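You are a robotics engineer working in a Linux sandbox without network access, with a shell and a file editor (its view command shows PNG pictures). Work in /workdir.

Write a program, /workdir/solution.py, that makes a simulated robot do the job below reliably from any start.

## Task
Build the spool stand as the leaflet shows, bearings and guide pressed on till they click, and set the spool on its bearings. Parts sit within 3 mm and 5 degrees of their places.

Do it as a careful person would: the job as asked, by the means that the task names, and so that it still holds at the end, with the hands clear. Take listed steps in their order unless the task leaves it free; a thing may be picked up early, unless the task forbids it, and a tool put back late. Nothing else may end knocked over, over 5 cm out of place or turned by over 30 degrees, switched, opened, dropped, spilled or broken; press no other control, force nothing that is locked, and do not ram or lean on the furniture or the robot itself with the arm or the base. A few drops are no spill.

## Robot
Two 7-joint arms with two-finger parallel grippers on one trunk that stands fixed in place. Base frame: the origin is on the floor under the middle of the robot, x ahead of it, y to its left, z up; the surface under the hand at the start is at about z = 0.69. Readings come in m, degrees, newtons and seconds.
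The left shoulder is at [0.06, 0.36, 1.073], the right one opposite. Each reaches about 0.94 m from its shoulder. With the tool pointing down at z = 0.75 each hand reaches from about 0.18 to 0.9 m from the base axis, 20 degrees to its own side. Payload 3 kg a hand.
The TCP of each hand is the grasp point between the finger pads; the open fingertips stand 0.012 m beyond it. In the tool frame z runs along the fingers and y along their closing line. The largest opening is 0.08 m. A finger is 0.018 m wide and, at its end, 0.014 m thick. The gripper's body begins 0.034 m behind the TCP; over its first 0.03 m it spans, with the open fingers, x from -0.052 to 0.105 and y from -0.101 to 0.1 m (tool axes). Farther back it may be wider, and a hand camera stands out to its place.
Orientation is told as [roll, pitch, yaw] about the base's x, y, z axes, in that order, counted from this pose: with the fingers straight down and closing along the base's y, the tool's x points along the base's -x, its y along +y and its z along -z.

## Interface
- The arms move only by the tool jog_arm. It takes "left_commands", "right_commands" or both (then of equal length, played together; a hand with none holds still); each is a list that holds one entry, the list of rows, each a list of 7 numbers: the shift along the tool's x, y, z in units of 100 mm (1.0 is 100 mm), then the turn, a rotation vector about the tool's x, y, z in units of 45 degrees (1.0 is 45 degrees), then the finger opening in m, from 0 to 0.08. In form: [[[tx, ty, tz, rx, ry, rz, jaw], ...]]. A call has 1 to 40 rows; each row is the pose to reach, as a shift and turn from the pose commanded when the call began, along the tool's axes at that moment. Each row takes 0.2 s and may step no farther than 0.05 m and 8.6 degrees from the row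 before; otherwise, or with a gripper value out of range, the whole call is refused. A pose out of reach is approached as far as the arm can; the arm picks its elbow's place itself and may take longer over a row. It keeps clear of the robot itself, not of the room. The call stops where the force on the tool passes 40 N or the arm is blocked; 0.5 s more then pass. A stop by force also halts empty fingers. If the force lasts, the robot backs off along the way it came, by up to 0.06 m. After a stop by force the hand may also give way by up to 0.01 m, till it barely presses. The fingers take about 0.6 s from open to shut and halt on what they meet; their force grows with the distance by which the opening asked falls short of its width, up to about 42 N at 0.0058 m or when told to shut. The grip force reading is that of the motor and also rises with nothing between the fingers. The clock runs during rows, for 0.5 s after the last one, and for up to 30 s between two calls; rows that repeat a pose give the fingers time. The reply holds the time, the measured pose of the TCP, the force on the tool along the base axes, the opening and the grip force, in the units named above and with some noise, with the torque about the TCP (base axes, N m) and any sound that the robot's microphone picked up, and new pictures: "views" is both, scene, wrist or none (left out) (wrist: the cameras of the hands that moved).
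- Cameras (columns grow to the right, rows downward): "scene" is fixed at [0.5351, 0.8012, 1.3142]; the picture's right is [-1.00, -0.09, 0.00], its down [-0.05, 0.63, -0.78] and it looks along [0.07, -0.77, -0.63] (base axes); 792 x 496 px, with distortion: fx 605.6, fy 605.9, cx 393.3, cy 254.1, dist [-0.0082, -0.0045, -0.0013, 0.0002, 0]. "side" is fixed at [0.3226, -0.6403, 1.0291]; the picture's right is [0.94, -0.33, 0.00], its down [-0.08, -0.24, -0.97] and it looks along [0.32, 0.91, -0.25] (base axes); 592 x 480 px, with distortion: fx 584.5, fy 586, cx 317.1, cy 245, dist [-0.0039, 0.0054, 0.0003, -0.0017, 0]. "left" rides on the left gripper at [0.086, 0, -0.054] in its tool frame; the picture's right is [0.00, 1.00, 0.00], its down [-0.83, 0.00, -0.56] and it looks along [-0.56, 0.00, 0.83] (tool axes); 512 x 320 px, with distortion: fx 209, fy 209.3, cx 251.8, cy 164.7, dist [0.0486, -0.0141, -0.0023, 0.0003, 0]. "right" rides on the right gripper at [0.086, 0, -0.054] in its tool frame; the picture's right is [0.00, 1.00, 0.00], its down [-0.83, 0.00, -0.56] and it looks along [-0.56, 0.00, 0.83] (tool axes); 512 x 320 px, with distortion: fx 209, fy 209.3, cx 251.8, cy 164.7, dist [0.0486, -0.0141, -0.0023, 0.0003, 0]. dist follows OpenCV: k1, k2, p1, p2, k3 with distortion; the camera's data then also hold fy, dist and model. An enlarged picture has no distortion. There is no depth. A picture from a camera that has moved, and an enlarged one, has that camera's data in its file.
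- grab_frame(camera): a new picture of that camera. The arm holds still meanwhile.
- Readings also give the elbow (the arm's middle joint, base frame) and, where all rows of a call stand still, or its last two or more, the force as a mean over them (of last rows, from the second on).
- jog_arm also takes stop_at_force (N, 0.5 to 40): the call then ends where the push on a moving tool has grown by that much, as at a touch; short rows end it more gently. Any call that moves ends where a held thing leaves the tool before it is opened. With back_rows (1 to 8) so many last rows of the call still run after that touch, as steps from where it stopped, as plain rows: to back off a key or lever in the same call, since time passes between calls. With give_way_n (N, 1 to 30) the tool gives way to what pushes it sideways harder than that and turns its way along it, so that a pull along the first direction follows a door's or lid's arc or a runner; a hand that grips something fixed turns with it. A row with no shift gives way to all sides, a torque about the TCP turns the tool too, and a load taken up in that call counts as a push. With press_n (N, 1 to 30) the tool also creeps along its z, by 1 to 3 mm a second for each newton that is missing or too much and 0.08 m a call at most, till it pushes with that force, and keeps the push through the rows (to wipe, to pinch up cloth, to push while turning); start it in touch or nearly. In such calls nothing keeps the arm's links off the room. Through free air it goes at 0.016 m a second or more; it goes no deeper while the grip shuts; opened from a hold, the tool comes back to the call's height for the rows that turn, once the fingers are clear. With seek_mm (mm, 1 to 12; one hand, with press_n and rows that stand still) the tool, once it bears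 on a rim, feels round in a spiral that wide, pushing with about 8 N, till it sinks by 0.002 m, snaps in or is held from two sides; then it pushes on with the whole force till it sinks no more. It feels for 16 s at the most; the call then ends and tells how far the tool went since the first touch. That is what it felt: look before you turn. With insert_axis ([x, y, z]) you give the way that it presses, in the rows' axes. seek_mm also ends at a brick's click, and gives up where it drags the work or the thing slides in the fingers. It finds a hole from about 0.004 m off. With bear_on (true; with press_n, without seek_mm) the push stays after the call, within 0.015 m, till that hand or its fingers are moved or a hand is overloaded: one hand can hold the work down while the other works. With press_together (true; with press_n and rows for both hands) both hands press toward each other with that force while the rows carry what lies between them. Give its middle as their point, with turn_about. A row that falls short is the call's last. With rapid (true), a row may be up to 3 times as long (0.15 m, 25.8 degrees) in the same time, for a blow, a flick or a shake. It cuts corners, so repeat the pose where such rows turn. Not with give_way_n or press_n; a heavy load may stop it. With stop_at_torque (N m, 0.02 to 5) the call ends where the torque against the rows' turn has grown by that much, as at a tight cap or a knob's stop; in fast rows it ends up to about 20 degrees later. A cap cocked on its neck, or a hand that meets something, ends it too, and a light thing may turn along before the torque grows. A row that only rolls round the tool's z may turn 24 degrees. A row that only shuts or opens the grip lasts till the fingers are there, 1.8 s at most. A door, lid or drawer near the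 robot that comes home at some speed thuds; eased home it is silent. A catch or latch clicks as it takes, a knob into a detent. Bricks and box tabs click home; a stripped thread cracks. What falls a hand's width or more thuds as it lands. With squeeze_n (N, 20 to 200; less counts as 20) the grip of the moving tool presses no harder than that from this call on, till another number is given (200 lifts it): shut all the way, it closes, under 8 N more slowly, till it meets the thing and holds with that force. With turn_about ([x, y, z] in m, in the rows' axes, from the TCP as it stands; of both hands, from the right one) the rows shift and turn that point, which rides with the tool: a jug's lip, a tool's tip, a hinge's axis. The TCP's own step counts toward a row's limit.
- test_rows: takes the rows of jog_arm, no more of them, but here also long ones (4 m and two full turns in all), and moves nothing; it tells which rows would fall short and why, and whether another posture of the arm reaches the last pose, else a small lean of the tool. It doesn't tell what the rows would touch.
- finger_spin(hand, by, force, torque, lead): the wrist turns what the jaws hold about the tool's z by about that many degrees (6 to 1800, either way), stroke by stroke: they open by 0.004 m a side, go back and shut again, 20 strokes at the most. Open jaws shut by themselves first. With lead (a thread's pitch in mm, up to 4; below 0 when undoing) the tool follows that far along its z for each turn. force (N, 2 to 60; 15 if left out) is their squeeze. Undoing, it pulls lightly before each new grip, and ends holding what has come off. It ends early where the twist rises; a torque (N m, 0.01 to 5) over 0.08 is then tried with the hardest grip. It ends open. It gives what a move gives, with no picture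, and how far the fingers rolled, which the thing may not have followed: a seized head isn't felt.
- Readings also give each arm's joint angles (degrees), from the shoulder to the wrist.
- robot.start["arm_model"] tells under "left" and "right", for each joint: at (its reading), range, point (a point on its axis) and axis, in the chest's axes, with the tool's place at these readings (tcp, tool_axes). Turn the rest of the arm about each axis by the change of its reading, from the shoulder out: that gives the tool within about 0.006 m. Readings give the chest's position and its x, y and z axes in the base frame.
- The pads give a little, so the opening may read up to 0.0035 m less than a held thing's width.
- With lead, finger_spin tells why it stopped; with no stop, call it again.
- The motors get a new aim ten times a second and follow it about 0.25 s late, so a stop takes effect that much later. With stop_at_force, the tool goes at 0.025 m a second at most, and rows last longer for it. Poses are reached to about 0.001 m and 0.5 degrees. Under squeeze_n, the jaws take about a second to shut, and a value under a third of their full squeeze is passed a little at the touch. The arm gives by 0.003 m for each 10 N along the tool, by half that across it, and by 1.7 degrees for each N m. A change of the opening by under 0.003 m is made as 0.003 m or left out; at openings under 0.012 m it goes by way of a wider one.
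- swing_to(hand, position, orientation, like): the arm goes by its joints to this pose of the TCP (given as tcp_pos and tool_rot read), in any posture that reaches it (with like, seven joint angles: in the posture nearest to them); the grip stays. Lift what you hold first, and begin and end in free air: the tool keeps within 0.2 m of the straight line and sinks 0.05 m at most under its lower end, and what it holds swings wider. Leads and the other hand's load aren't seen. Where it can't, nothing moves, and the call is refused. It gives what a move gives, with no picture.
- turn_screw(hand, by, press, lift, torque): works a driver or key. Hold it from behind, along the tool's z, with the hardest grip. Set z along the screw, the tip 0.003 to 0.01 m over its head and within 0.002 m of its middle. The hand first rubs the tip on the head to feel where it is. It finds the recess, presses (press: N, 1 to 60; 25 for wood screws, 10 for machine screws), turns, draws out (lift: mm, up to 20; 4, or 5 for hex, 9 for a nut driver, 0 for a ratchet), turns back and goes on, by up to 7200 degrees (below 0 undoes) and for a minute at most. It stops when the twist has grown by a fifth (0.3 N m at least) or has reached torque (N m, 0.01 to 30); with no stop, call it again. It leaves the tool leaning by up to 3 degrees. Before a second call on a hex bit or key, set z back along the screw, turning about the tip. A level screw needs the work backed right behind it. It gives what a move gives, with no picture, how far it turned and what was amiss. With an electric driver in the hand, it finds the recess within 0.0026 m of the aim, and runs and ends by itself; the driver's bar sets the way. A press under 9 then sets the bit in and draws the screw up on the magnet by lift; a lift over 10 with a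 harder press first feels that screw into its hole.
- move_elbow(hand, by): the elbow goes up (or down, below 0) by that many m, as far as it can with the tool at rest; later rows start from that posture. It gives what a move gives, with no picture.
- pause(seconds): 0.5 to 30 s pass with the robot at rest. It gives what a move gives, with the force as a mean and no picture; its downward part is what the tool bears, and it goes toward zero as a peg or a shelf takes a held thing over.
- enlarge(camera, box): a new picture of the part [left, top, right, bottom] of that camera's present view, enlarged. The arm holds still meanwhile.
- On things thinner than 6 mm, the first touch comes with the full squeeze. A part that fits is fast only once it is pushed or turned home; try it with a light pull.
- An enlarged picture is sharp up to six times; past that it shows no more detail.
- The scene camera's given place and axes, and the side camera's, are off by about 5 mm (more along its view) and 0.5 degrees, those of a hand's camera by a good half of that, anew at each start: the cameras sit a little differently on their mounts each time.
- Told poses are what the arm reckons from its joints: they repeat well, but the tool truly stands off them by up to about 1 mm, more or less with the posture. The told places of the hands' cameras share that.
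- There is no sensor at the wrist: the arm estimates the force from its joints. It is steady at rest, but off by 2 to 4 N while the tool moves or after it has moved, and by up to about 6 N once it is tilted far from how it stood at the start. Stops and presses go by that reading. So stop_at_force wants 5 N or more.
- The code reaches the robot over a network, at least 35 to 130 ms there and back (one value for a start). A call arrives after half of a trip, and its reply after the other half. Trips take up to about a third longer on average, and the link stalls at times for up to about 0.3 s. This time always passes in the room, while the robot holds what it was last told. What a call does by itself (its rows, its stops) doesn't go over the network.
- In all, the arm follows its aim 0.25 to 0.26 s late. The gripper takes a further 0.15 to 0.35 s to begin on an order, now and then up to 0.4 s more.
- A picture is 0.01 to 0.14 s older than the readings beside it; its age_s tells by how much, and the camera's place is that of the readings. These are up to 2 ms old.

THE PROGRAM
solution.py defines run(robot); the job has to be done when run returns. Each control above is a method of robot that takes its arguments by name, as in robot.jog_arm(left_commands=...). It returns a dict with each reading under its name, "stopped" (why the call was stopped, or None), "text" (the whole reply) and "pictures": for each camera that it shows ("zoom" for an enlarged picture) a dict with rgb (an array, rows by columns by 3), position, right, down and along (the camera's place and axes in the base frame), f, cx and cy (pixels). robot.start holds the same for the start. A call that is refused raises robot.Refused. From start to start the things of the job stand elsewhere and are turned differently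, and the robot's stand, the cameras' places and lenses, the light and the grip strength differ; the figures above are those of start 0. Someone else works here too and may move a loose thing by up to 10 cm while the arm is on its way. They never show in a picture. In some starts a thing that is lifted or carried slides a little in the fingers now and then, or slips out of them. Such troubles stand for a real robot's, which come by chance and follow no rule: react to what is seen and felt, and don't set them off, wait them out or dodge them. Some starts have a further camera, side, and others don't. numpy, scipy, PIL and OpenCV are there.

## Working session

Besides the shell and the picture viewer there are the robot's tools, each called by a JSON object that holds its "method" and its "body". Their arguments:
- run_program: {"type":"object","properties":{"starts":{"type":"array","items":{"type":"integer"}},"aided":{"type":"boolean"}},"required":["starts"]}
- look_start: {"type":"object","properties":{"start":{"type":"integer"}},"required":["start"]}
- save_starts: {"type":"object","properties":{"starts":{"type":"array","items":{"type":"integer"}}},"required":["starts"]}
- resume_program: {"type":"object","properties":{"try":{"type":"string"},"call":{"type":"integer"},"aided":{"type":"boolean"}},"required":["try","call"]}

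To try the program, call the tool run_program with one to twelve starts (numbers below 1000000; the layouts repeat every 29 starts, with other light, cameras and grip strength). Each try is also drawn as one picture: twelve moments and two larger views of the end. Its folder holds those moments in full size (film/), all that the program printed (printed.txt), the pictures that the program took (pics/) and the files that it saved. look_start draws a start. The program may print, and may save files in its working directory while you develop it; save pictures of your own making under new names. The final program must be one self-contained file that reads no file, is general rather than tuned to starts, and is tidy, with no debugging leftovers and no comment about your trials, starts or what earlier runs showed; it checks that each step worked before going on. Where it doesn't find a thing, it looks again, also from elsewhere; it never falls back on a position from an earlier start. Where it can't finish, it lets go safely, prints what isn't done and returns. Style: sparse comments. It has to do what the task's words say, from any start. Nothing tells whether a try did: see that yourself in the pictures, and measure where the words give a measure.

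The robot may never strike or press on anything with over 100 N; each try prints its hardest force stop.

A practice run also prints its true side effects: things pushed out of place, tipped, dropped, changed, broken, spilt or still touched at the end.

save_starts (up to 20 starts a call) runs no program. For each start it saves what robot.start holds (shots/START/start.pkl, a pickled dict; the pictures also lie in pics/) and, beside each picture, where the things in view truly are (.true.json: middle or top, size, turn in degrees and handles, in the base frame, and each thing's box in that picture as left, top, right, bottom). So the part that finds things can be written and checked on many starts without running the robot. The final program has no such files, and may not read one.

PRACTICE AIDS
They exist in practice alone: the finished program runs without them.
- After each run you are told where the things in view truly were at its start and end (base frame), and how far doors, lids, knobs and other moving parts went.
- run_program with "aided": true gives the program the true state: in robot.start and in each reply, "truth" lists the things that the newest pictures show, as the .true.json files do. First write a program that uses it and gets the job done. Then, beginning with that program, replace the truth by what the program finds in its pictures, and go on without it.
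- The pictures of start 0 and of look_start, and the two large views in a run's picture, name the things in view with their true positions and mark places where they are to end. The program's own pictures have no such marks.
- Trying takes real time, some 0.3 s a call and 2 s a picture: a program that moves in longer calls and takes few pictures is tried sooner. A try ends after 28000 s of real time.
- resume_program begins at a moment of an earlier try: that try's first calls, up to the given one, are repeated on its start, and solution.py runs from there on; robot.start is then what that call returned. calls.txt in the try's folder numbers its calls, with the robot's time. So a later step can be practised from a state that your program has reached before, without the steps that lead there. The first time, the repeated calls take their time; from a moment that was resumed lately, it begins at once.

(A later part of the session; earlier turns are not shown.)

{"method": "run_program", "body": {"starts": [0], "aided": true}}

```text
start 0: the program ran to its end; ended at 14 s after 20 calls; force stops 0; side effects: none; picture: runs/003_start0/film.png
truly, at the start (base frame, m): stand base middle [0.706, 0.13, 0.698], turned -111.0 degrees; side frame middle [0.541, 0.195, 0.699], turned -16.0 degrees; side frame middle [0.603, 0.361, 0.699], turned 157.0 degrees; sample spool middle [0.668, -0.139, 0.766], turned -11.0 degrees; ball bearing middle [0.527, 0.108, 0.705], turned -82.0 degrees; ball bearing middle [0.534, 0.056, 0.705], turned -82.0 degrees; ball bearing middle [0.541, 0.003, 0.705], turned -82.0 degrees; ball bearing middle [0.548, -0.049, 0.705], turned -82.0 degrees; filament guide middle [0.555, -0.102, 0.733], turned -82.0 degrees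; spool cradle middle [0.668, -0.139, 0.698], turned -11.0 degrees; peg board middle [0.541, 0.003, 0.699], turned -82.0 degrees
truly, at the end (base frame, m): stand base middle [0.706, 0.13, 0.698], turned -111.0 degrees; side frame middle [0.541, 0.195, 0.699], turned -16.0 degrees; side frame middle [0.603, 0.361, 0.699], turned 157.0 degrees; sample spool middle [0.668, -0.139, 0.766], turned -11.0 degrees; ball bearing middle [0.527, 0.108, 0.705], turned -82.0 degrees; ball bearing middle [0.534, 0.056, 0.705], turned -82.0 degrees; ball bearing middle [0.541, 0.003, 0.705], turned -82.0 degrees; ball bearing middle [0.548, -0.049, 0.705], turned -82.0 degrees; filament guide middle [0.555, -0.102, 0.733], turned -82.0 degrees; peg board middle [0.541, 0.003, 0.699], turned -82.0 degrees; roller middle [0.765, -0.539, 0.749], turned -90.0 degrees
force: 0.1
right_joint angles: [3.6, -21.9, -9.6, 152.7, -4.7, 49.1, -2.2]
right_elbow: [0.0177, -0.3759, 1.397]
left joints allow a turn about the tool's z of: [260.0, -120.0]
chest position: [-0.0001, -0.0, 1.0728]
chest axes: [[1.0, 0.0, 0.0], [0.0, 1.0, 0.0], [0.0, 0.0, 1.0]]
base {'position': array([0.6349, 0.1303, 0.8738]), 'right': array([2.e-04, 1.e+00, 6.e-04]), 'down': array([ 8.270e-01, -4.000e-04,  5.623e-01]), 'along': array([ 5.623e-01,  4.000e-04, -8.270e-01]), 'f': 209.0, 'cx': 251.8, 'cy': 164.7, 'fy': 209.3, 'dist': array([ 0.0486, -0.0141, -0.0023,  0.0003,  0.    ]), 'model': 'radial', 'age_s': 0.127, 'rgb': (320, 512, 3)}
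base_z {'position': array([0.6348, 0.1303, 0.8737]), 'right': array([2.e-04, 1.e+00, 6.e-04]), 'down': array([ 8.269e-01, -4.000e-04,  5.625e-01]), 'along': array([ 5.625e-01,  3.000e-04, -8.269e-01]), 'f': 389.4, 'cx': 241.5, 'cy': 263.2, 'age_s': 0.127, 'rgb': (320, 512, 3)}
time: 13.9
left_tcp_pos: [0.4998, 0.2998, 0.9498]
left_tool_rot: [0.0, -0.2, 0.0]
left_ft_force: [1.3, -0.7, -0.4]
left_moment: [-0.09, 0.23, -0.06]
left_gripper_width: 0.08
left_gripper_force: 0.0
left_joint angles: [-7.6, -7.1, 15.6, 146.6, 2.9, 40.1, 5.7]
left_elbow: [0.1019, 0.3431, 1.3959]
right_tcp_pos: [0.45, -0.3998, 1.0]
right_tool_rot: [0.0, 0.0, 0.0]
right_ft_force: [-1.3, -0.9, 0.8]
right_moment: [0.15, -0.12, 0.06]
right_gripper_width: 0.08
right_gripper_force: 0.0
right_joint angles: [3.6, -21.9, -9.6, 152.6, -4.7, 49.1, -2.2]
right_elbow: [0.0191, -0.3762, 1.3968]
left joints allow a turn about the tool's z of: [210.0, -110.0]
chest position: [-0.0001, -0.0001, 1.0728]
chest axes: [[1.0, 0.0002, 0.0], [-0.0002, 1.0, 0.0001], [0.0, -0.0001, 1.0]]
side_z {'position': array([ 0.3226, -0.6403,  1.0291]), 'right': array([ 0.9435, -0.3314,  0.    ]), 'down': array([-0.084 , -0.239 , -0.9674]), 'along': array([ 0.3206,  0.9127, -0.2534]), 'f': 2825.1, 'cx': 88.0, 'cy': -361.7, 'age_s': 0.122, 'rgb': (483, 592, 3)}
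side_z2 {'position': array([ 0.3226, -0.6403,  1.0291]), 'right': array([ 0.9435, -0.3314,  0.    ]), 'down': array([-0.084 , -0.239 , -0.9674]), 'along': array([ 0.3206,  0.9127, -0.2534]), 'f': 1764.3, 'cx': -166.9, 'cy': -45.2, 'age_s': 0.108, 'rgb': (483, 592, 3)}
scene_z {'position': array([0.5351, 0.8012, 1.3142]), 'right': array([-0.9963, -0.086 ,  0.    ]), 'down': array([-0.0543,  0.629 , -0.7755]), 'along': array([ 0.0667, -0.7726, -0.6313]), 'f': 909.8, 'cx': 613.9, 'cy': 307.4, 'age_s': 0.124, 'rgb': (498, 792, 3)}
```

```bash
cd /workdir; ls -R runs/003_start0 | head -70; cat runs/003_start0/calls.txt; head -60 runs/003_start0/printed.txt
```

```text
runs/003_start0:
base.png
base_z.png
board.png
board_z.png
calls.txt
film
film.png
frame.png
frame_z.png
leaf.png
leaf1.png
leaf2.png
leaf3.png
leaf4.png
out.pkl
pics
printed.txt
scene_z.png
side_z.png
side_z2.png
solution.py

runs/003_start0/film:
00_0s.png
01_0s.png
02_5s.png
03_5s.png
04_5s.png
05_5s.png
06_11s.png
07_11s.png
08_11s.png
09_11s.png
10_14s.png
11_14s.png

runs/003_start0/pics:
000_left.json
000_left.png
000_right.json
000_right.png
000_scene.json
000_scene.png
000_side.json
000_side.png
003_left.json
003_left.png
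005_zoom.json
005_zoom.png
006_zoom.json
006_zoom.png
007_zoom.json
007_zoom.png
008_zoom.json
008_zoom.png
010_left.json
010_left.png
011_zoom.json
011_zoom.png
013_left.json
013_left.png
014_zoom.json
014_zoom.png
017_left.json
017_left.png
018_zoom.json
018_zoom.png
020_zoom.json
020_zoom.png
1 2.2 s jog_arm
2 5.0 s jog_arm
3 5.1 s grab_frame
4 5.2 s enlarge
5 5.3 s enlarge
6 5.3 s enlarge
7 5.5 s enlarge
8 7.6 s jog_arm
9 7.8 s grab_frame
10 7.9 s enlarge
11 9.3 s jog_arm
12 9.4 s grab_frame
13 9.5 s enlarge
14 11.3 s jog_arm
15 11.4 s grab_frame
16 11.5 s enlarge
17 13.9 s jog_arm
18 13.9 s enlarge
19 14.1 s enlarge
20 14.2 s enlarge
time: 2.2
left_tcp_pos: [0.4996, 0.3588, 0.9962]
left_tool_rot: [0.0, 0.0, -0.1]
left_ft_force: [0.5, -0.4, 0.0]
left_moment: [-0.06, 0.04, -0.1]
left_gripper_width: 0.08
left_gripper_force: 0.1
left_joint angles: [-1.7, -12.6, 1.8, 144.7, 0.6, 48.0, -0.4]
left_elbow: [0.071, 0.3581, 1.399]
right_tcp_pos: [0.4492, -0.3997, 1.0]
right_tool_rot: [0.1, 0.0, 0.0]
right_ft_force: [-0.4, -0.4, 1.4]
right_moment: [0.29, 0.16, -0.17]
right_gripper_width: 0.08
right_gripper_force: 0.0
right_joint angles: [3.6, -22.0, -9.6, 152.7, -4.7, 49.1, -2.2]
right_elbow: [0.018, -0.3769, 1.396]
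right joints allow a turn about the tool's z of: [130.0, -250.0]
chest position: [-0.0001, -0.0, 1.0728]
chest axes: [[1.0, -0.0001, -0.0001], [0.0001, 1.0, 0.0], [0.0001, 0.0, 1.0]]
time: 5.0
left_tcp_pos: [0.6995, 0.0602, 0.9201]
left_tool_rot: [-0.2, -24.9, 0.3]
left_ft_force: [-0.7, 0.1, 1.4]
left_moment: [-0.11, 0.1, -0.15]
left_gripper_width: 0.08
left_gripper_force: 0.0
left_joint angles: [22.3, 29.8, 3.0, 106.8, -30.1, 23.3, 50.5]
left_elbow: [0.27, 0.2691, 1.306]
right_tcp_pos: [0.449, -0.4002, 1.0001]
right_tool_rot: [0.0, 0.0, -0.1]
right_ft_force: [-0.3, -0.3, 1.8]
right_moment: [0.18, 0.1, -0.02]
right_gripper_width: 0.08
right_gripper_force: 0.1
right_joint angles: [3.6, -22.0, -9.6, 152.8, -4.7, 49.1, -2.2]
right_elbow: [0.0181, -0.3762, 1.396]
left joints allow a turn about the tool's z of: [280.0, -120.0]
chest position: [-0.0001, -0.0, 1.0728]
chest axes: [[1.0, -0.0001, 0.0001], [0.0001, 1.0, 0.0], [-0.0001, 0.0, 1.0]]
leaf {'position': array([0.5989, 0.0596, 0.9324]), 'right': array([-0.0037,  1.    , -0.003 ]), 'down': array([0.5144, 0.0044, 0.8575]), 'along': array([ 0.8575,  0.0016, -0.5145]), 'f': 209.0, 'cx': 251.8, 'cy': 164.7, 'fy': 209.3, 'dist': array([ 0.0486, -0.0141, -0.0023,  0.0003,  0.    ]), 'model': 'radial', 'age_s': 0.102, 'rgb': (320, 512, 3)}
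leaf1 {'position': array([0.5991, 0.0592, 0.9326]), 'right': array([-0.0039,  1.    , -0.0033]), 'down': array([0.514 , 0.0047, 0.8577]), 'along': array([ 0.8577,  0.0017, -0.5141]), 'f': 521.5, 'cx': 431.3, 'cy': 256.9, 'age_s': 0.125, 'rgb': (320, 512, 3)}
leaf2 {'position': array([0.5991, 0.0591, 0.9326]), 'right': array([-0.0038,  1.    , -0.0033]), 'down': array([0.5142, 0.0047, 0.8576]), 'along': array([ 0.8577,  0.0016, -0.5142]), 'f': 521.5, 'cx': 89.5, 'cy': 256.9, 'age_s': 0.125, 'rgb': (320, 512, 3)}
leaf3 {'position': array([0.599 , 0.0594, 0.9323]), 'right': array([-0.0036,  1.    , -0.003 ]), 'down': array([0.5145, 0.0044, 0.8574]), 'along': array([ 0.8575,  0.0016, -0.5145]), 'f': 520.9, 'cx': 431.1, 'cy': 11.7, 'age_s': 0.115, 'rgb': (320, 512, 3)}
leaf4 {'position': array([0.5989, 0.0594, 0.9324]), 'right': array([-0.0036,  1.    , -0.0031]), 'down': array([0.5143, 0.0044, 0.8576]), 'along': array([ 0.8576,  0.0015, -0.5143]), 'f': 520.9, 'cx': 89.7, 'cy': 11.7, 'age_s': 0.115, 'rgb': (320, 512, 3)}
time: 7.6
left_tcp_pos: [0.5807, 0.1963, 0.8006]
left_tool_rot: [0.2, -0.2, -0.3]
left_ft_force: [0.5, -0.2, 0.9]
left_moment: [-0.05, 0.06, 0.07]
left_gripper_width: 0.08
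left_gripper_force: 0.1
left_joint angles: [2.9, 27.7, 13.3, 127.1, -14.4, 26.4, 27.3]
left_elbow: [0.2769, 0.3302, 1.3151]
right_tcp_pos: [0.4497, -0.3998, 1.0]
right_tool_rot: [0.0, 0.0, 0.0]
right_ft_force: [-0.7, -0.5, 1.3]
right_moment: [0.14, -0.02, -0.08]
right_gripper_width: 0.08
right_gripper_force: 0.0
```

```bash
cd /workdir; python3 -c "
import cv2,numpy as np
d='runs/003_start0/'
L=lambda n:cv2.imread(d+n+'.png')
a=np.vstack([np.hstack([L('leaf1'),L('leaf2')]),np.hstack([L('leaf3'),L('leaf4')])])[::-1,::-1]
b=cv2.resize(L('leaf'),None,fx=2,fy=2)[::-1,::-1]
cv2.imwrite('pics/a.png',np.vstack([a,b]))
cv2.imwrite('pics/b.png',np.vstack([np.hstack([L(n),L(n+'_z')]) for n in ['frame','board','base']]))
cv2.imwrite('pics/c.png',np.hstack([L('side_z'),L('side_z2')]))
"
```

```text
(no output)
```

View /workdir/pics/a.png

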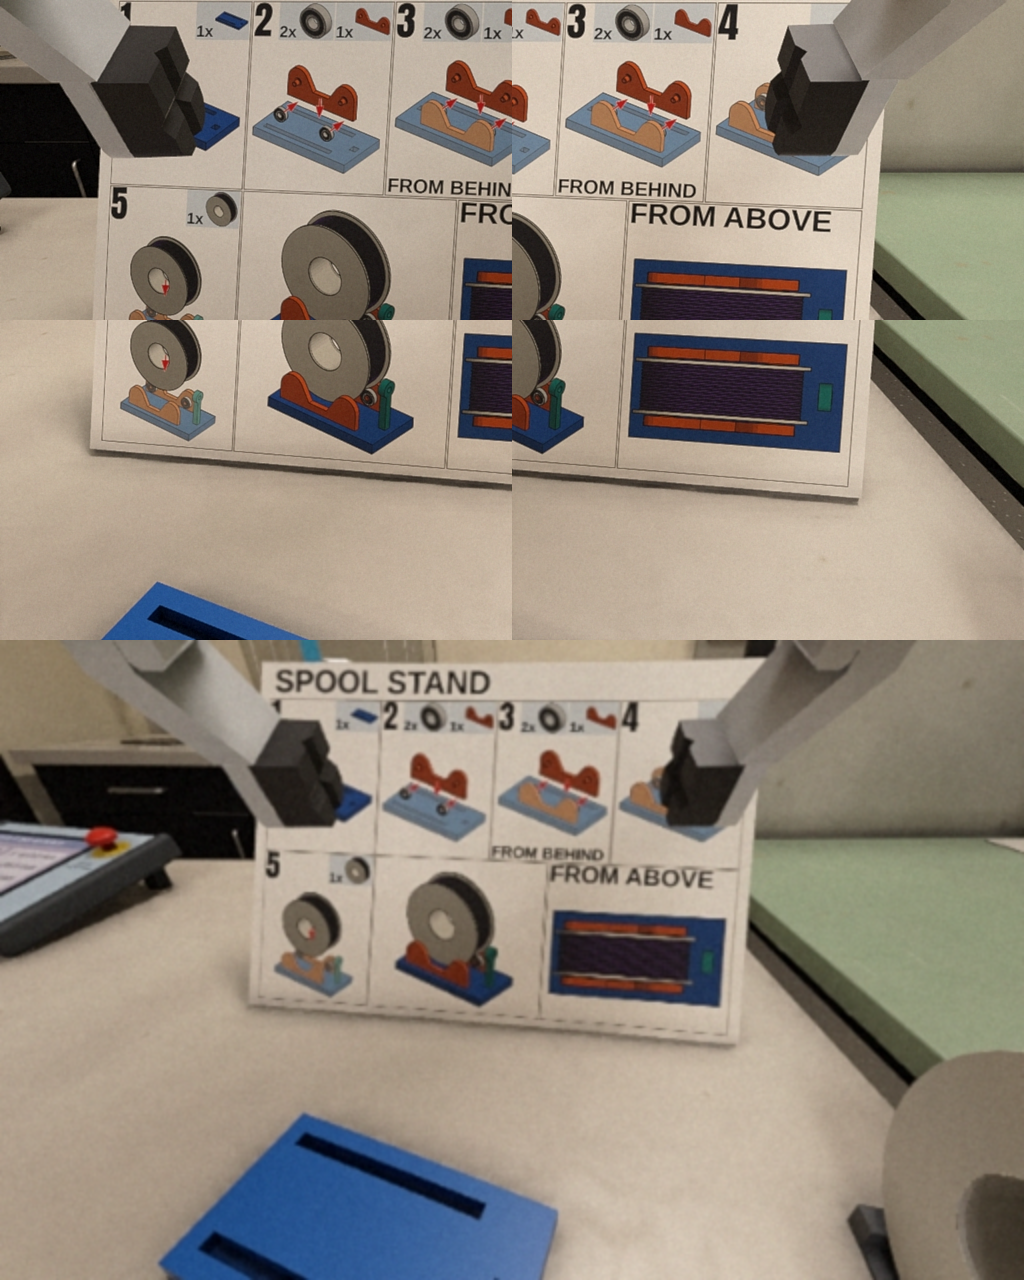

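View /workdir/pics/b.png

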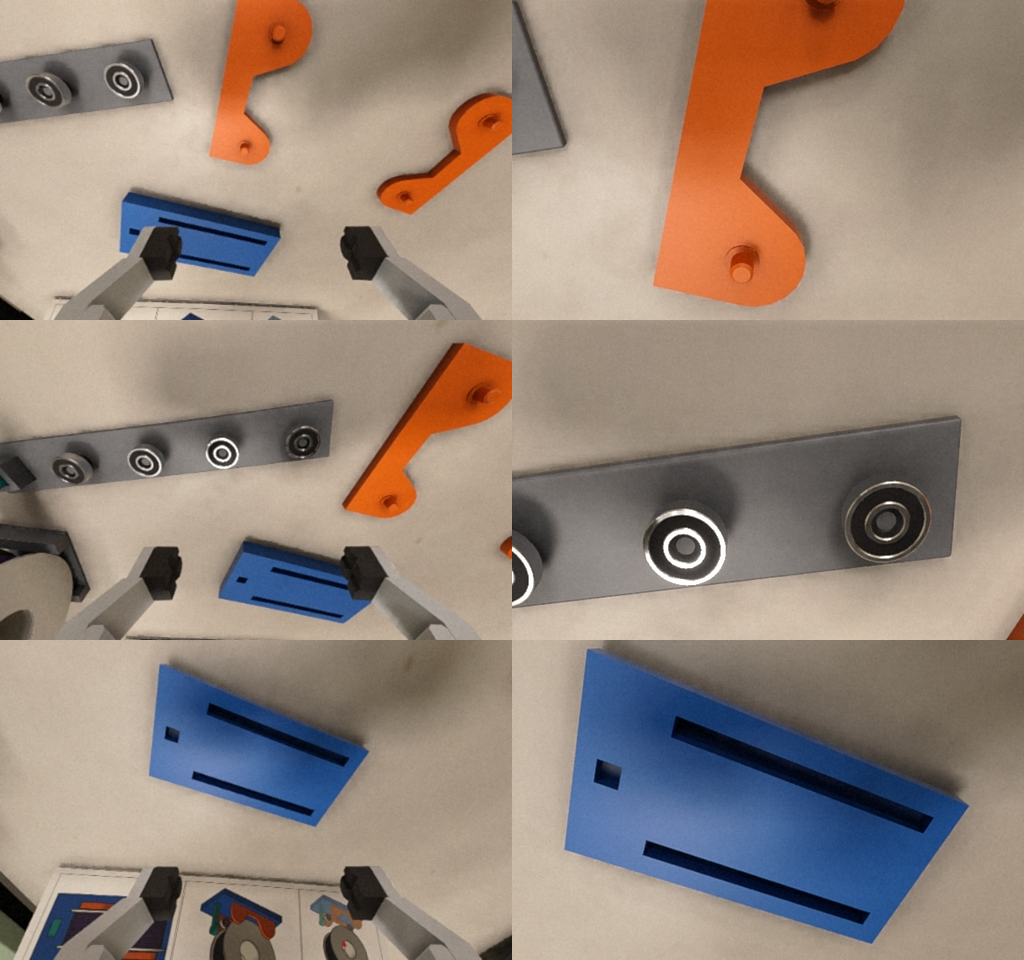

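View /workdir/pics/c.png

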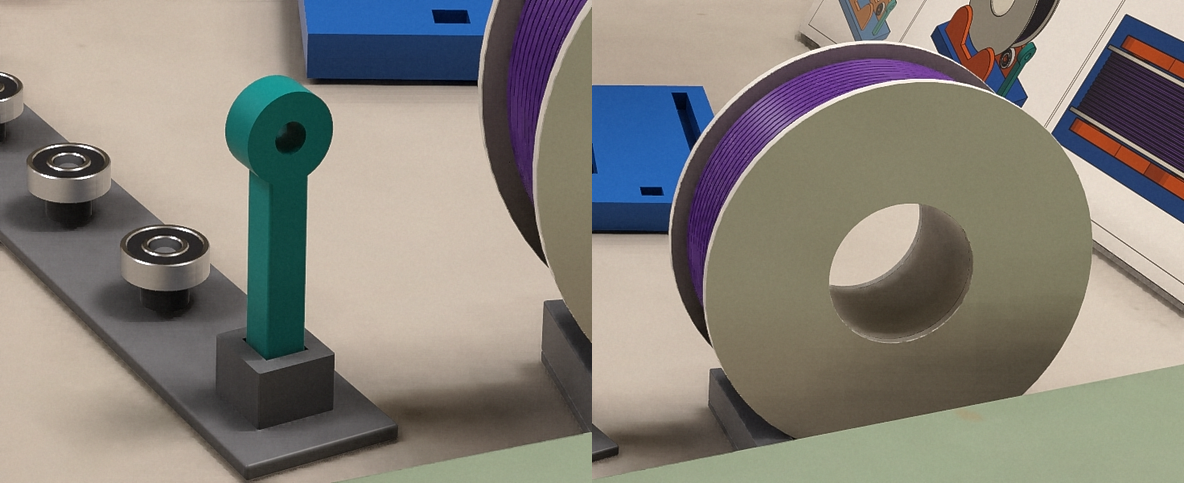

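View /workdir/runs/003_start0/film.png

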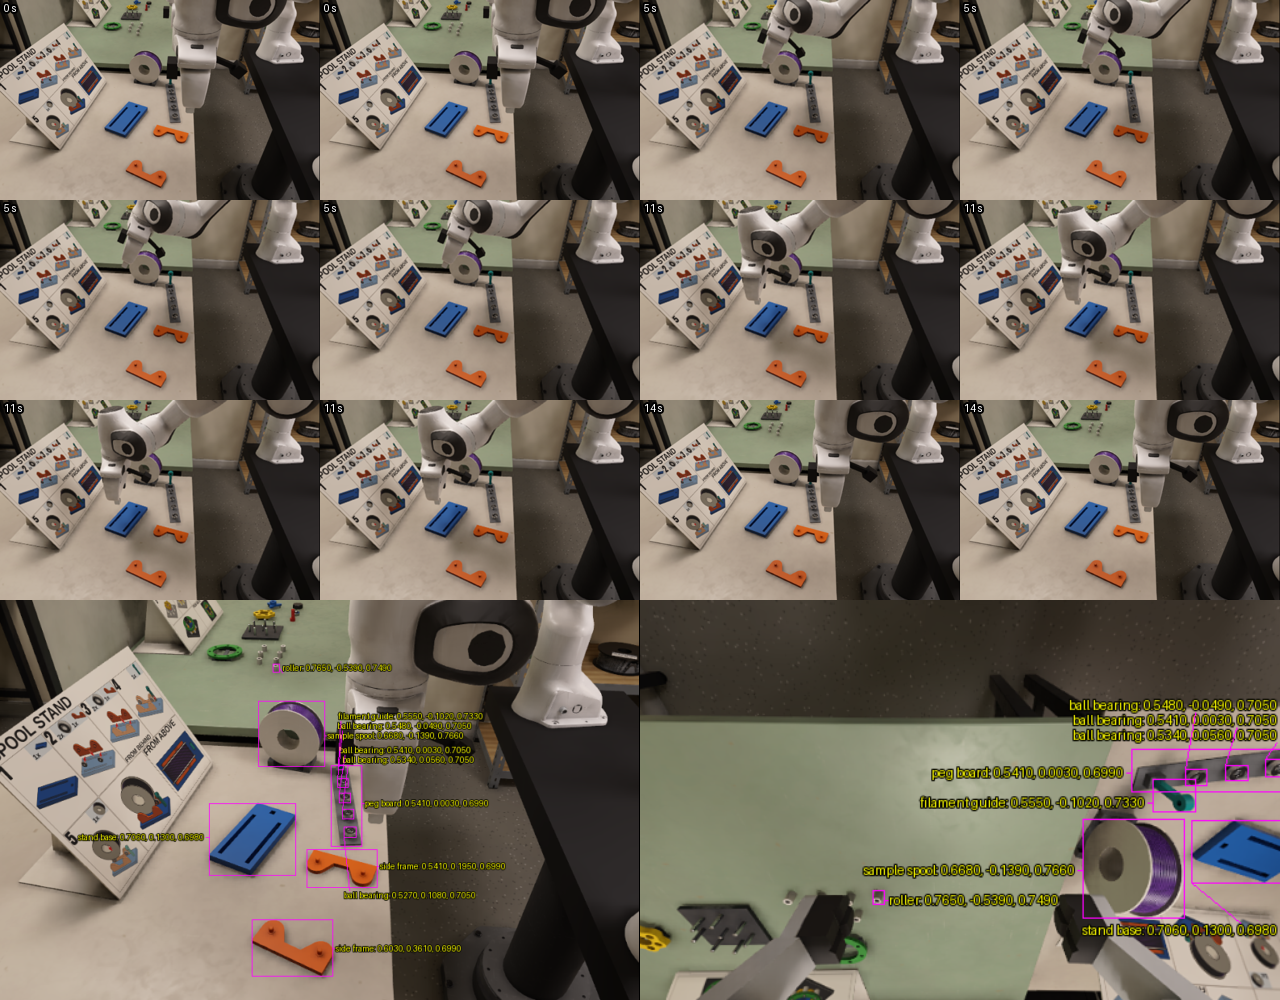

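```bash
cd /workdir; cat > dev/lib0.py <<'E'
import numpy as np, cv2, pickle
from scipy.spatial.transform import Rotation as Rot
R0=np.diag([-1.,1,-1])
def Rof(rpy): return Rot.from_euler('xyz',rpy,degrees=True).as_matrix()@R0
CAM=np.array([0.086,0,-0.054])
class B:
    def __init__(s,r):
        s.r=r; s.last=r.start; s.out={}
        s.cmd={h:s.pose(h) for h in('left','right')}; s.jaw={h:s.last[h+'_gripper_width'] for h in s.cmd}
    def pose(s,h): return np.array(s.last[h+'_tcp_pos']),Rof(s.last[h+'_tool_rot'])
    def rows(s,h,p,R,jaw,still=2,v=0.04):
        p0,Ra=s.cmd[h]
        d=Ra.T@(np.array(p)-p0); w=Rot.from_matrix(Ra.T@R).as_rotvec()
        n=int(max(np.linalg.norm(d)/v,np.degrees(np.linalg.norm(w))/7))+1
        rows=[[*(d*10*i/n),*(np.degrees(w)/45*i/n),jaw] for i in range(1,n+1)]
        return [[float(x) for x in r] for r in rows+rows[-1:]*still]
    def go(s,h,p,R,jaw=None,still=3,v=0.04,**k):
        if jaw is not None: s.jaw[h]=jaw
        s.last=s.r.jog_arm(**{h+'_commands':[s.rows(h,p,R,s.jaw[h],still,v)]},**k)
        s.cmd[h]=(np.array(p,float),R)
        q,Q=s.pose(h)
        print(h,'go',np.round(p,4),'err',np.round((q-p)*1000,1),np.round(np.degrees(Rot.from_matrix(Q@R.T).as_rotvec()),2),s.last[h+'_ft_force'],s.last[h+'_gripper_width'],s.last['stopped'],s.last[h+'_joint angles'])
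        if s.last['stopped'] or np.linalg.norm(q-p)>0.004: s.cmd[h]=(q,Q); print(s.last['text'])
        return s.last
    def shot(s,name,cam,box=None):
        r=s.r.grab_frame(camera=cam) if box is None else s.r.enlarge(camera=cam,box=[int(x) for x in box])
        p=dict(list(r['pictures'].values())[0]); s.out[name]=p
        p['reply']={k:v for k,v in r.items() if k!='pictures'}; p['cam']=cam; p['box']=box
        if 'left_tcp_pos' in r: s.last=r
        cv2.imwrite(name+'.png',p['rgb'][:,:,::-1]); return p
    def box(s,h,P,rad):
        p,R=s.pose(h); c=p+R@CAM
        v=R.T@(np.array(P)-c); z=v@[-0.561,0,0.828]; u=252+209*v[1]/z; w=165+209*(v@[-0.828,0,-0.561])/z
        r=rad*209/z
        return [max(0,u-r*1.6),max(0,w-r),min(512,u+r*1.6),min(320,w+r)]
    def view(s,h,P,yaw,height,ahead,pitch=0):
        R=Rof([0,pitch,yaw]); f=np.array([np.cos(np.radians(yaw)),np.sin(np.radians(yaw)),0])
        c=np.array(P)+[0,0,height]-ahead*f
        return s.go(h,c-R@CAM,R,still=5)
    def save(s): pickle.dump(s.out,open('out.pkl','wb'))
E
cat dev/lib0.py > solution.py; cat >> solution.py <<'E'
def run(robot):
    b=B(robot)
    b.go('right',[0.45,-0.4,1.0],Rof([0,0,0]))
    for i in range(4):
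        r=robot.pause(seconds=0.5); print(r['right_tcp_pos'],r['right_tool_rot'],r['right_ft_force'])
    print(r['text'])
    t=robot.test_rows(left_commands=[[[0,0,0,0,0,1,0.08],[-3,0,0,0,0,2,0.08],[-6,0,0,0,0,2,0.08]]]); print(t)
    h='left'
    for j in (0.08,0.04,0.022,0.0):
        b.go(h,*b.cmd[h],jaw=j,still=6)
        b.shot(f'fing{int(j*1000)}',h,[120,190,390,320])
    b.shot('fingz',h,[210,215,295,290])
    b.go(h,*b.cmd[h],jaw=0.08,still=4)
    P=[0.706,0.13,0.706]
    for i,(yaw,H,a,pi) in enumerate([(-21,0.14,0.06,0),(-21,0.22,0.1,0),(-21,0.15,0.0,25),(-70,0.16,0.06,0),(-111,0.17,0.06,0),(30,0.16,0.06,0),(69,0.17,0.06,0),(0,0.15,0.16,-20)]):
        b.view(h,P,yaw,H,a,pi); b.shot(f'base{i}',h,b.box(h,P,0.075))
        if i==0: b.shot('base_raw',h); b.shot('base_full',h,[0,0,512,320])
        if i in(2,4): b.shot(f'basez{i}',h,b.box(h,[0.681,0.065,0.706],0.025))
    b.go(h,[0.6,0.3,0.9],Rof([0,0,0]))
    P=[0.603,0.361,0.697]
    for i,(yaw,H,a,pi) in enumerate([(67,0.12,0.04,0),(67,0.12,0.0,25),(67,0.10,0.11,0),(0,0.13,0.06,0),(-23,0.10,0.12,0),(-113,0.12,0.05,0),(-113,0.10,0.11,0)]):
        b.view(h,P,yaw,H,a,pi); b.shot(f'frame{i}',h,b.box(h,P,0.05))
        if i in(1,2,4,6): b.shot(f'framez{i}',h,b.box(h,[0.564,0.371,0.70],0.02))
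    b.go(h,[0.6,0.2,0.9],Rof([0,0,-60]))
    P=[0.534,0.056,0.709]
    for i,(yaw,H,a,pi) in enumerate([(8,0.10,0.02,0),(8,0.09,0.10,0),(-40,0.09,0.05,0)]):
        b.view(h,P,yaw,H,a,pi); b.shot(f'bear{i}',h,b.box(h,P,0.02)); b.shot(f'board{i}',h)
    b.go(h,[0.5,0.3,0.95],Rof([0,0,0]))
    b.save()
E
```

```text
(no output)
```

{"method": "run_program", "body": {"starts": [0], "aided": true}}

```text
start 0: the program ran to its end; ended at 85 s after 66 calls; force stops 0; side effects: none; picture: runs/004_start0/film.png
truly, at the start (base frame, m): stand base middle [0.706, 0.13, 0.698], turned -111.0 degrees; side frame middle [0.541, 0.195, 0.699], turned -16.0 degrees; side frame middle [0.603, 0.361, 0.699], turned 157.0 degrees; sample spool middle [0.668, -0.139, 0.766], turned -11.0 degrees; ball bearing middle [0.527, 0.108, 0.705], turned -82.0 degrees; ball bearing middle [0.534, 0.056, 0.705], turned -82.0 degrees; ball bearing middle [0.541, 0.003, 0.705], turned -82.0 degrees; ball bearing middle [0.548, -0.049, 0.705], turned -82.0 degrees; filament guide middle [0.555, -0.102, 0.733], turned -82.0 degrees; spool cradle middle [0.668, -0.139, 0.698], turned -11.0 degrees; peg board middle [0.541, 0.003, 0.699], turned -82.0 degrees
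truly, at the end (base frame, m): stand base middle [0.706, 0.13, 0.698], turned -111.0 degrees; side frame middle [0.541, 0.195, 0.699], turned -16.0 degrees; side frame middle [0.603, 0.361, 0.699], turned 157.0 degrees; sample spool middle [0.668, -0.139, 0.766], turned -11.0 degrees; ball bearing middle [0.527, 0.108, 0.705], turned -82.0 degrees; ball bearing middle [0.534, 0.056, 0.705], turned -82.0 degrees; ball bearing middle [0.541, 0.003, 0.705], turned -82.0 degrees; ball bearing middle [0.548, -0.049, 0.705], turned -82.0 degrees; filament guide middle [0.555, -0.102, 0.733], turned -82.0 degrees; peg board middle [0.541, 0.003, 0.699], turned -82.0 degrees; roller middle [0.765, -0.539, 0.749], turned -90.0 degrees
 0.5 -0.8  0.3] [0.19 0.07 0.1 ] [-0.4, -1.2, 0.2] 0.08 None [7.8, 47.8, 16.3, 88.2, -16.8, 46.6, -39.2]
left go [0.6967 0.1057 0.822 ] err [ 0.3 -0.5  0.4] [-0.04 -0.09 -0.1 ] [-0.7, -0.5, 0.0] 0.08 None [1.1, 45.6, 24.2, 93.3, -24.0, 46.2, -75.5]
left go [0.7285 0.143  0.812 ] err [0.1 0.2 0.3] [-0.22 -0.01  0.1 ] [-1.1, -1.0, 0.9] 0.08 None [20.1, 46.1, -2.6, 89.0, 3.0, 44.8, 46.3]
left go [0.7153 0.1543 0.822 ] err [ 0.1 -0.4  0.3] [ 0.09 -0.04  0.1 ] [0.5, 1.1, -0.5] 0.08 None [26.5, 43.1, -10.4, 93.7, 10.0, 44.1, 80.8]
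left go [0.6453 0.13   0.8347] err [-0.4 -0.8  0.3] [0.09 0.   0.13] [-1.2, 1.3, -0.4] 0.08 None [29.8, 30.3, -9.2, 121.9, -17.5, 10.2, 39.6]
left go [0.6 0.3 0.9] err [ 0.1 -0.3  0.8] [-0.1 -0.2  0.2] [-0.1, -1.0, -0.8] 0.08 None [3.5, 13.6, 2.9, 128.7, -1.0, 37.5, 7.2]
left go [0.621  0.4033 0.763 ] err [-0.1 -0.1 -0.2] [-0.09  0.04 -0.2 ] [0.1, -1.0, 1.0] 0.08 None [5.2, 34.5, -8.5, 122.1, 12.0, 24.2, 54.0]
left go [0.6245 0.4117 0.7317] err [ 0.4 -0.8  0.6] [ 0.09 -0.04 -0.2 ] [-0.4, -0.5, -0.2] 0.08 None [-14.0, 43.4, 4.5, 108.0, 24.7, 45.7, 36.5]
left go [0.5936 0.3389 0.743 ] err [ 0.1 -0.6 -0.1] [-0.13 -0.05  0.2 ] [1.1, 1.5, -0.3] 0.08 None [11.9, 34.7, -7.8, 126.9, 14.0, 19.1, 59.4]
left go [0.629 0.361 0.773] err [-0.6 -0.7 -0.1] [0.1 0.  0. ] [-0.7, 0.4, 0.9] 0.08 None [-5.3, 33.4, 4.8, 121.5, -6.5, 25.4, 4.5]
left go [0.5717 0.3743 0.743 ] err [ 0.2 -0.1  0.2] [-0.04 -0.09  0.  ] [0.5, -0.4, 0.4] 0.08 None [-11.2, 32.6, 7.5, 131.4, -14.0, 16.6, -14.4]
left go [0.5889 0.3279 0.763 ] err [-0.  -0.6 -0.5] [-0.26 -0.11  0.  ] [-0.5, -0.4, -0.4] 0.08 None [-26.2, 34.9, 25.7, 127.2, -35.7, 24.8, -84.6]
left go [0.6124 0.3831 0.743 ] err [0.  0.  0.2] [-0.26 -0.11  0.  ] [-1.3, 0.2, 0.0] 0.08 None [-29.6, 39.9, 23.7, 121.4, -36.0, 25.5, -90.7]
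left go [0.6 0.2 0.9] err [-0.4 -0.3  0.2] [ 0.1  -0.17 -0.  ] [-0.7, 0.1, 0.4] 0.08 None [-12.0, 18.7, 28.7, 124.2, -14.1, 40.0, -33.8]
left go [0.5994 0.0652 0.755 ] err [-0.3  0.   0.5] [ 0.21 -0.07 -0.3 ] [-0.9, 0.2, -0.3] 0.08 None [17.1, 41.5, 11.1, 110.0, -15.2, 29.9, 46.5]
left go [0.5201 0.0541 0.745 ] err [ 0.2 -0.4  0.5] [ 0.21 -0.07 -0.3 ] [-1.0, -0.7, 0.6] 0.08 None [21.9, 36.3, 10.0, 123.0, -16.5, 22.0, 53.1]
left go [0.5616 0.0329 0.745 ] err [-0.4  0.   0.4] [0.  0.  0.1] [0.0, -0.3, -0.3] 0.08 None [12.8, 42.8, 19.1, 112.4, -27.1, 29.2, 11.3]
left go [0.5  0.3  0.95] err [-0.2 -0.4 -0.4] [ 0.  -0.1  0.2] [0.5, -1.3, 0.6] 0.08 None [-11.2, -7.2, 19.3, 146.6, 3.6, 40.1, 5.4]
```

```bash
cd /workdir; head -32 runs/004_start0/printed.txt | cut -c1-900; cat > dev/mont.py <<'E'
import cv2,numpy as np,sys
def mont(files,out,cols=3,size=None,scale=1):
    ims=[]
    for f in files:
        im=cv2.imread(f) if isinstance(f,str) else f
        if size: im=cv2.resize(im,size)
        if scale!=1: im=cv2.resize(im,None,fx=scale,fy=scale,interpolation=cv2.INTER_AREA if scale<1 else cv2.INTER_CUBIC)
        im=im.copy()
        if isinstance(f,str): cv2.putText(im,f.split('/')[-1][:-4],(4,16),0,0.55,(0,255,255),1)
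        ims.append(im)
    H=max(i.shape[0] for i in ims);W=max(i.shape[1] for i in ims)
    rows=(len(ims)+cols-1)//cols
    M=np.zeros((rows*H,cols*W,3),np.uint8)
    for k,i in enumerate(ims): M[k//cols*H:k//cols*H+i.shape[0],k%cols*W:k%cols*W+i.shape[1]]=i
    cv2.imwrite(out,M)
if __name__=='__main__':
    mont(sys.argv[4:],sys.argv[1],int(sys.argv[2]),scale=float(sys.argv[3]))
E
cd runs/004_start0; python3 ../../dev/mont.py ../../pics/a.png 3 1 fing*.png basez*.png framez*.png bear0.png;python3 ../../dev/mont.py ../../pics/b.png 3 1 bear[12].png frame?.png
```

```text
right go [ 0.45 -0.4   1.  ] err [-0.7  0.4 -0.1] [0.  0.1 0. ] [-0.6, -0.5, 1.7] 0.08 None [3.6, -22.0, -9.6, 152.7, -4.7, 49.1, -2.2]
[0.4494, -0.3995, 0.9999] [0.0, 0.0, 0.0] [-0.7, -0.5, 1.3]
[0.4494, -0.3995, 0.9999] [0.0, 0.0, 0.0] [-0.7, -0.3, 1.4]
[0.4494, -0.3995, 0.9999] [0.0, 0.0, 0.0] [-0.7, -0.3, 1.5]
[0.4494, -0.3995, 0.9999] [0.0, 0.0, 0.0] [-0.5, -0.5, 1.4]
time: 6.9
left_tcp_pos: [0.4995, 0.3591, 0.9963]
left_tool_rot: [0.0, 0.0, -0.1]
left_ft_force: [0.3, -0.3, 0.0]
left_mean force: [0.25, -0.32, 0.02]
left_moment: [-0.05, 0.01, -0.11]
left_gripper_width: 0.08
left_gripper_force: 0.1
left_joint angles: [-1.7, -12.7, 1.8, 144.7, 0.6, 48.0, -0.4]
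left_elbow: [0.071, 0.3581, 1.399]
right_tcp_pos: [0.4494, -0.3995, 0.9999]
right_tool_rot: [0.0, 0.0, 0.0]
right_ft_force: [-0.5, -0.5, 1.4]
right_mean force: [-0.62, -0.44, 1.39]
right_moment: [0.29, 0.13, -0.17]
right_gripper_width: 0.08
right_gripper_force: 0.0
right_joint angles: [3.6, -22.0, -9.6, 152.7, -4.7, 49.1, -2.2]
right_elbow: [0.0179, -0.3757, 1.3961]
chest position: [-0.0001, -0.0, 1.0728]
chest axes: [[1.0, 0.0, 0.0], [0.0, 1.0, 0.0], [0.0, 0.0, 1.0]]
{'stopped': None, 'text': 'left hand would fall short: row 3 (row 3: the arm is stretched; short by 0.244 m and 0.0 degrees; no clear posture reaches the last pose from here)', 'left hand would fall short': 'row 3 (row 3: the arm is stretched; short by 0.244 m and 0.0 degrees; no clear posture reaches the last pose from here)', 'truth': [{'name': 'stand base', 'centre': [0.706, 0.13, 0.698], 'size': [0.168, 0.086, 0.016], 'yaw': -111.0, 'tilt': 0, 'foot_top_z': [0.69, 0.706]}, {'name': 'side frame', 'centre': [0.541, 0.195, 0.699], 'size': [0.12, 0.05, 0.018], 'yaw': -16.0, 'tilt': 0, 'foot_top_z': [0.69, 0.707]}, {'name': 'side frame', 'centre': [0.603, 0.361, 0.699], 'size': [0.12, 0.05, 0.018], 'yaw': 157.0, 'tilt': 0, 'foot_top_z': [0.69, 0.707]}, {'name': 'sample spool', 'centre': [0.668, -0.139, 0.766], 'size': [0.14, 0.14, 0.046], 'yaw': -11.0, 'tilt': 90, 'foot_top_z': [0.696, 0.
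left go [0.4995 0.3591 0.9964] err [ 0.   0.  -0.1] [0. 0. 0.] [0.2, -0.3, 0.0] 0.08 None [-1.7, -12.7, 1.8, 144.7, 0.6, 48.0, -0.4]
left go [0.4995 0.3591 0.9964] err [ 0.   0.  -0.1] [0. 0. 0.] [0.1, -0.3, -0.1] 0.04 None [-1.7, -12.7, 1.8, 144.7, 0.6, 48.0, -0.4]
left go [0.4995 0.3591 0.9964] err [ 0.   0.  -0.1] [0. 0. 0.] [0.2, -0.3, -0.2] 0.022 None [-1.7, -12.7, 1.8, 144.7, 0.6, 48.0, -0.4]
left go [0.4995 0.3591 0.9964] err [ 0.   0.  -0.1] [0. 0. 0.] [0.2, -0.3, -0.2] 0.0 None [-1.7, -12.7, 1.8, 144.7, 0.6, 48.0, -0.4]
left go [0.4995 0.3591 0.9964] err [ 0.   0.  -0.1] [0. 0. 0.] [0.3, -0.4, -0.1] 0.08 None [-1.7, -12.7, 1.8, 144.7, 0.6, 48.0, -0.4]
```

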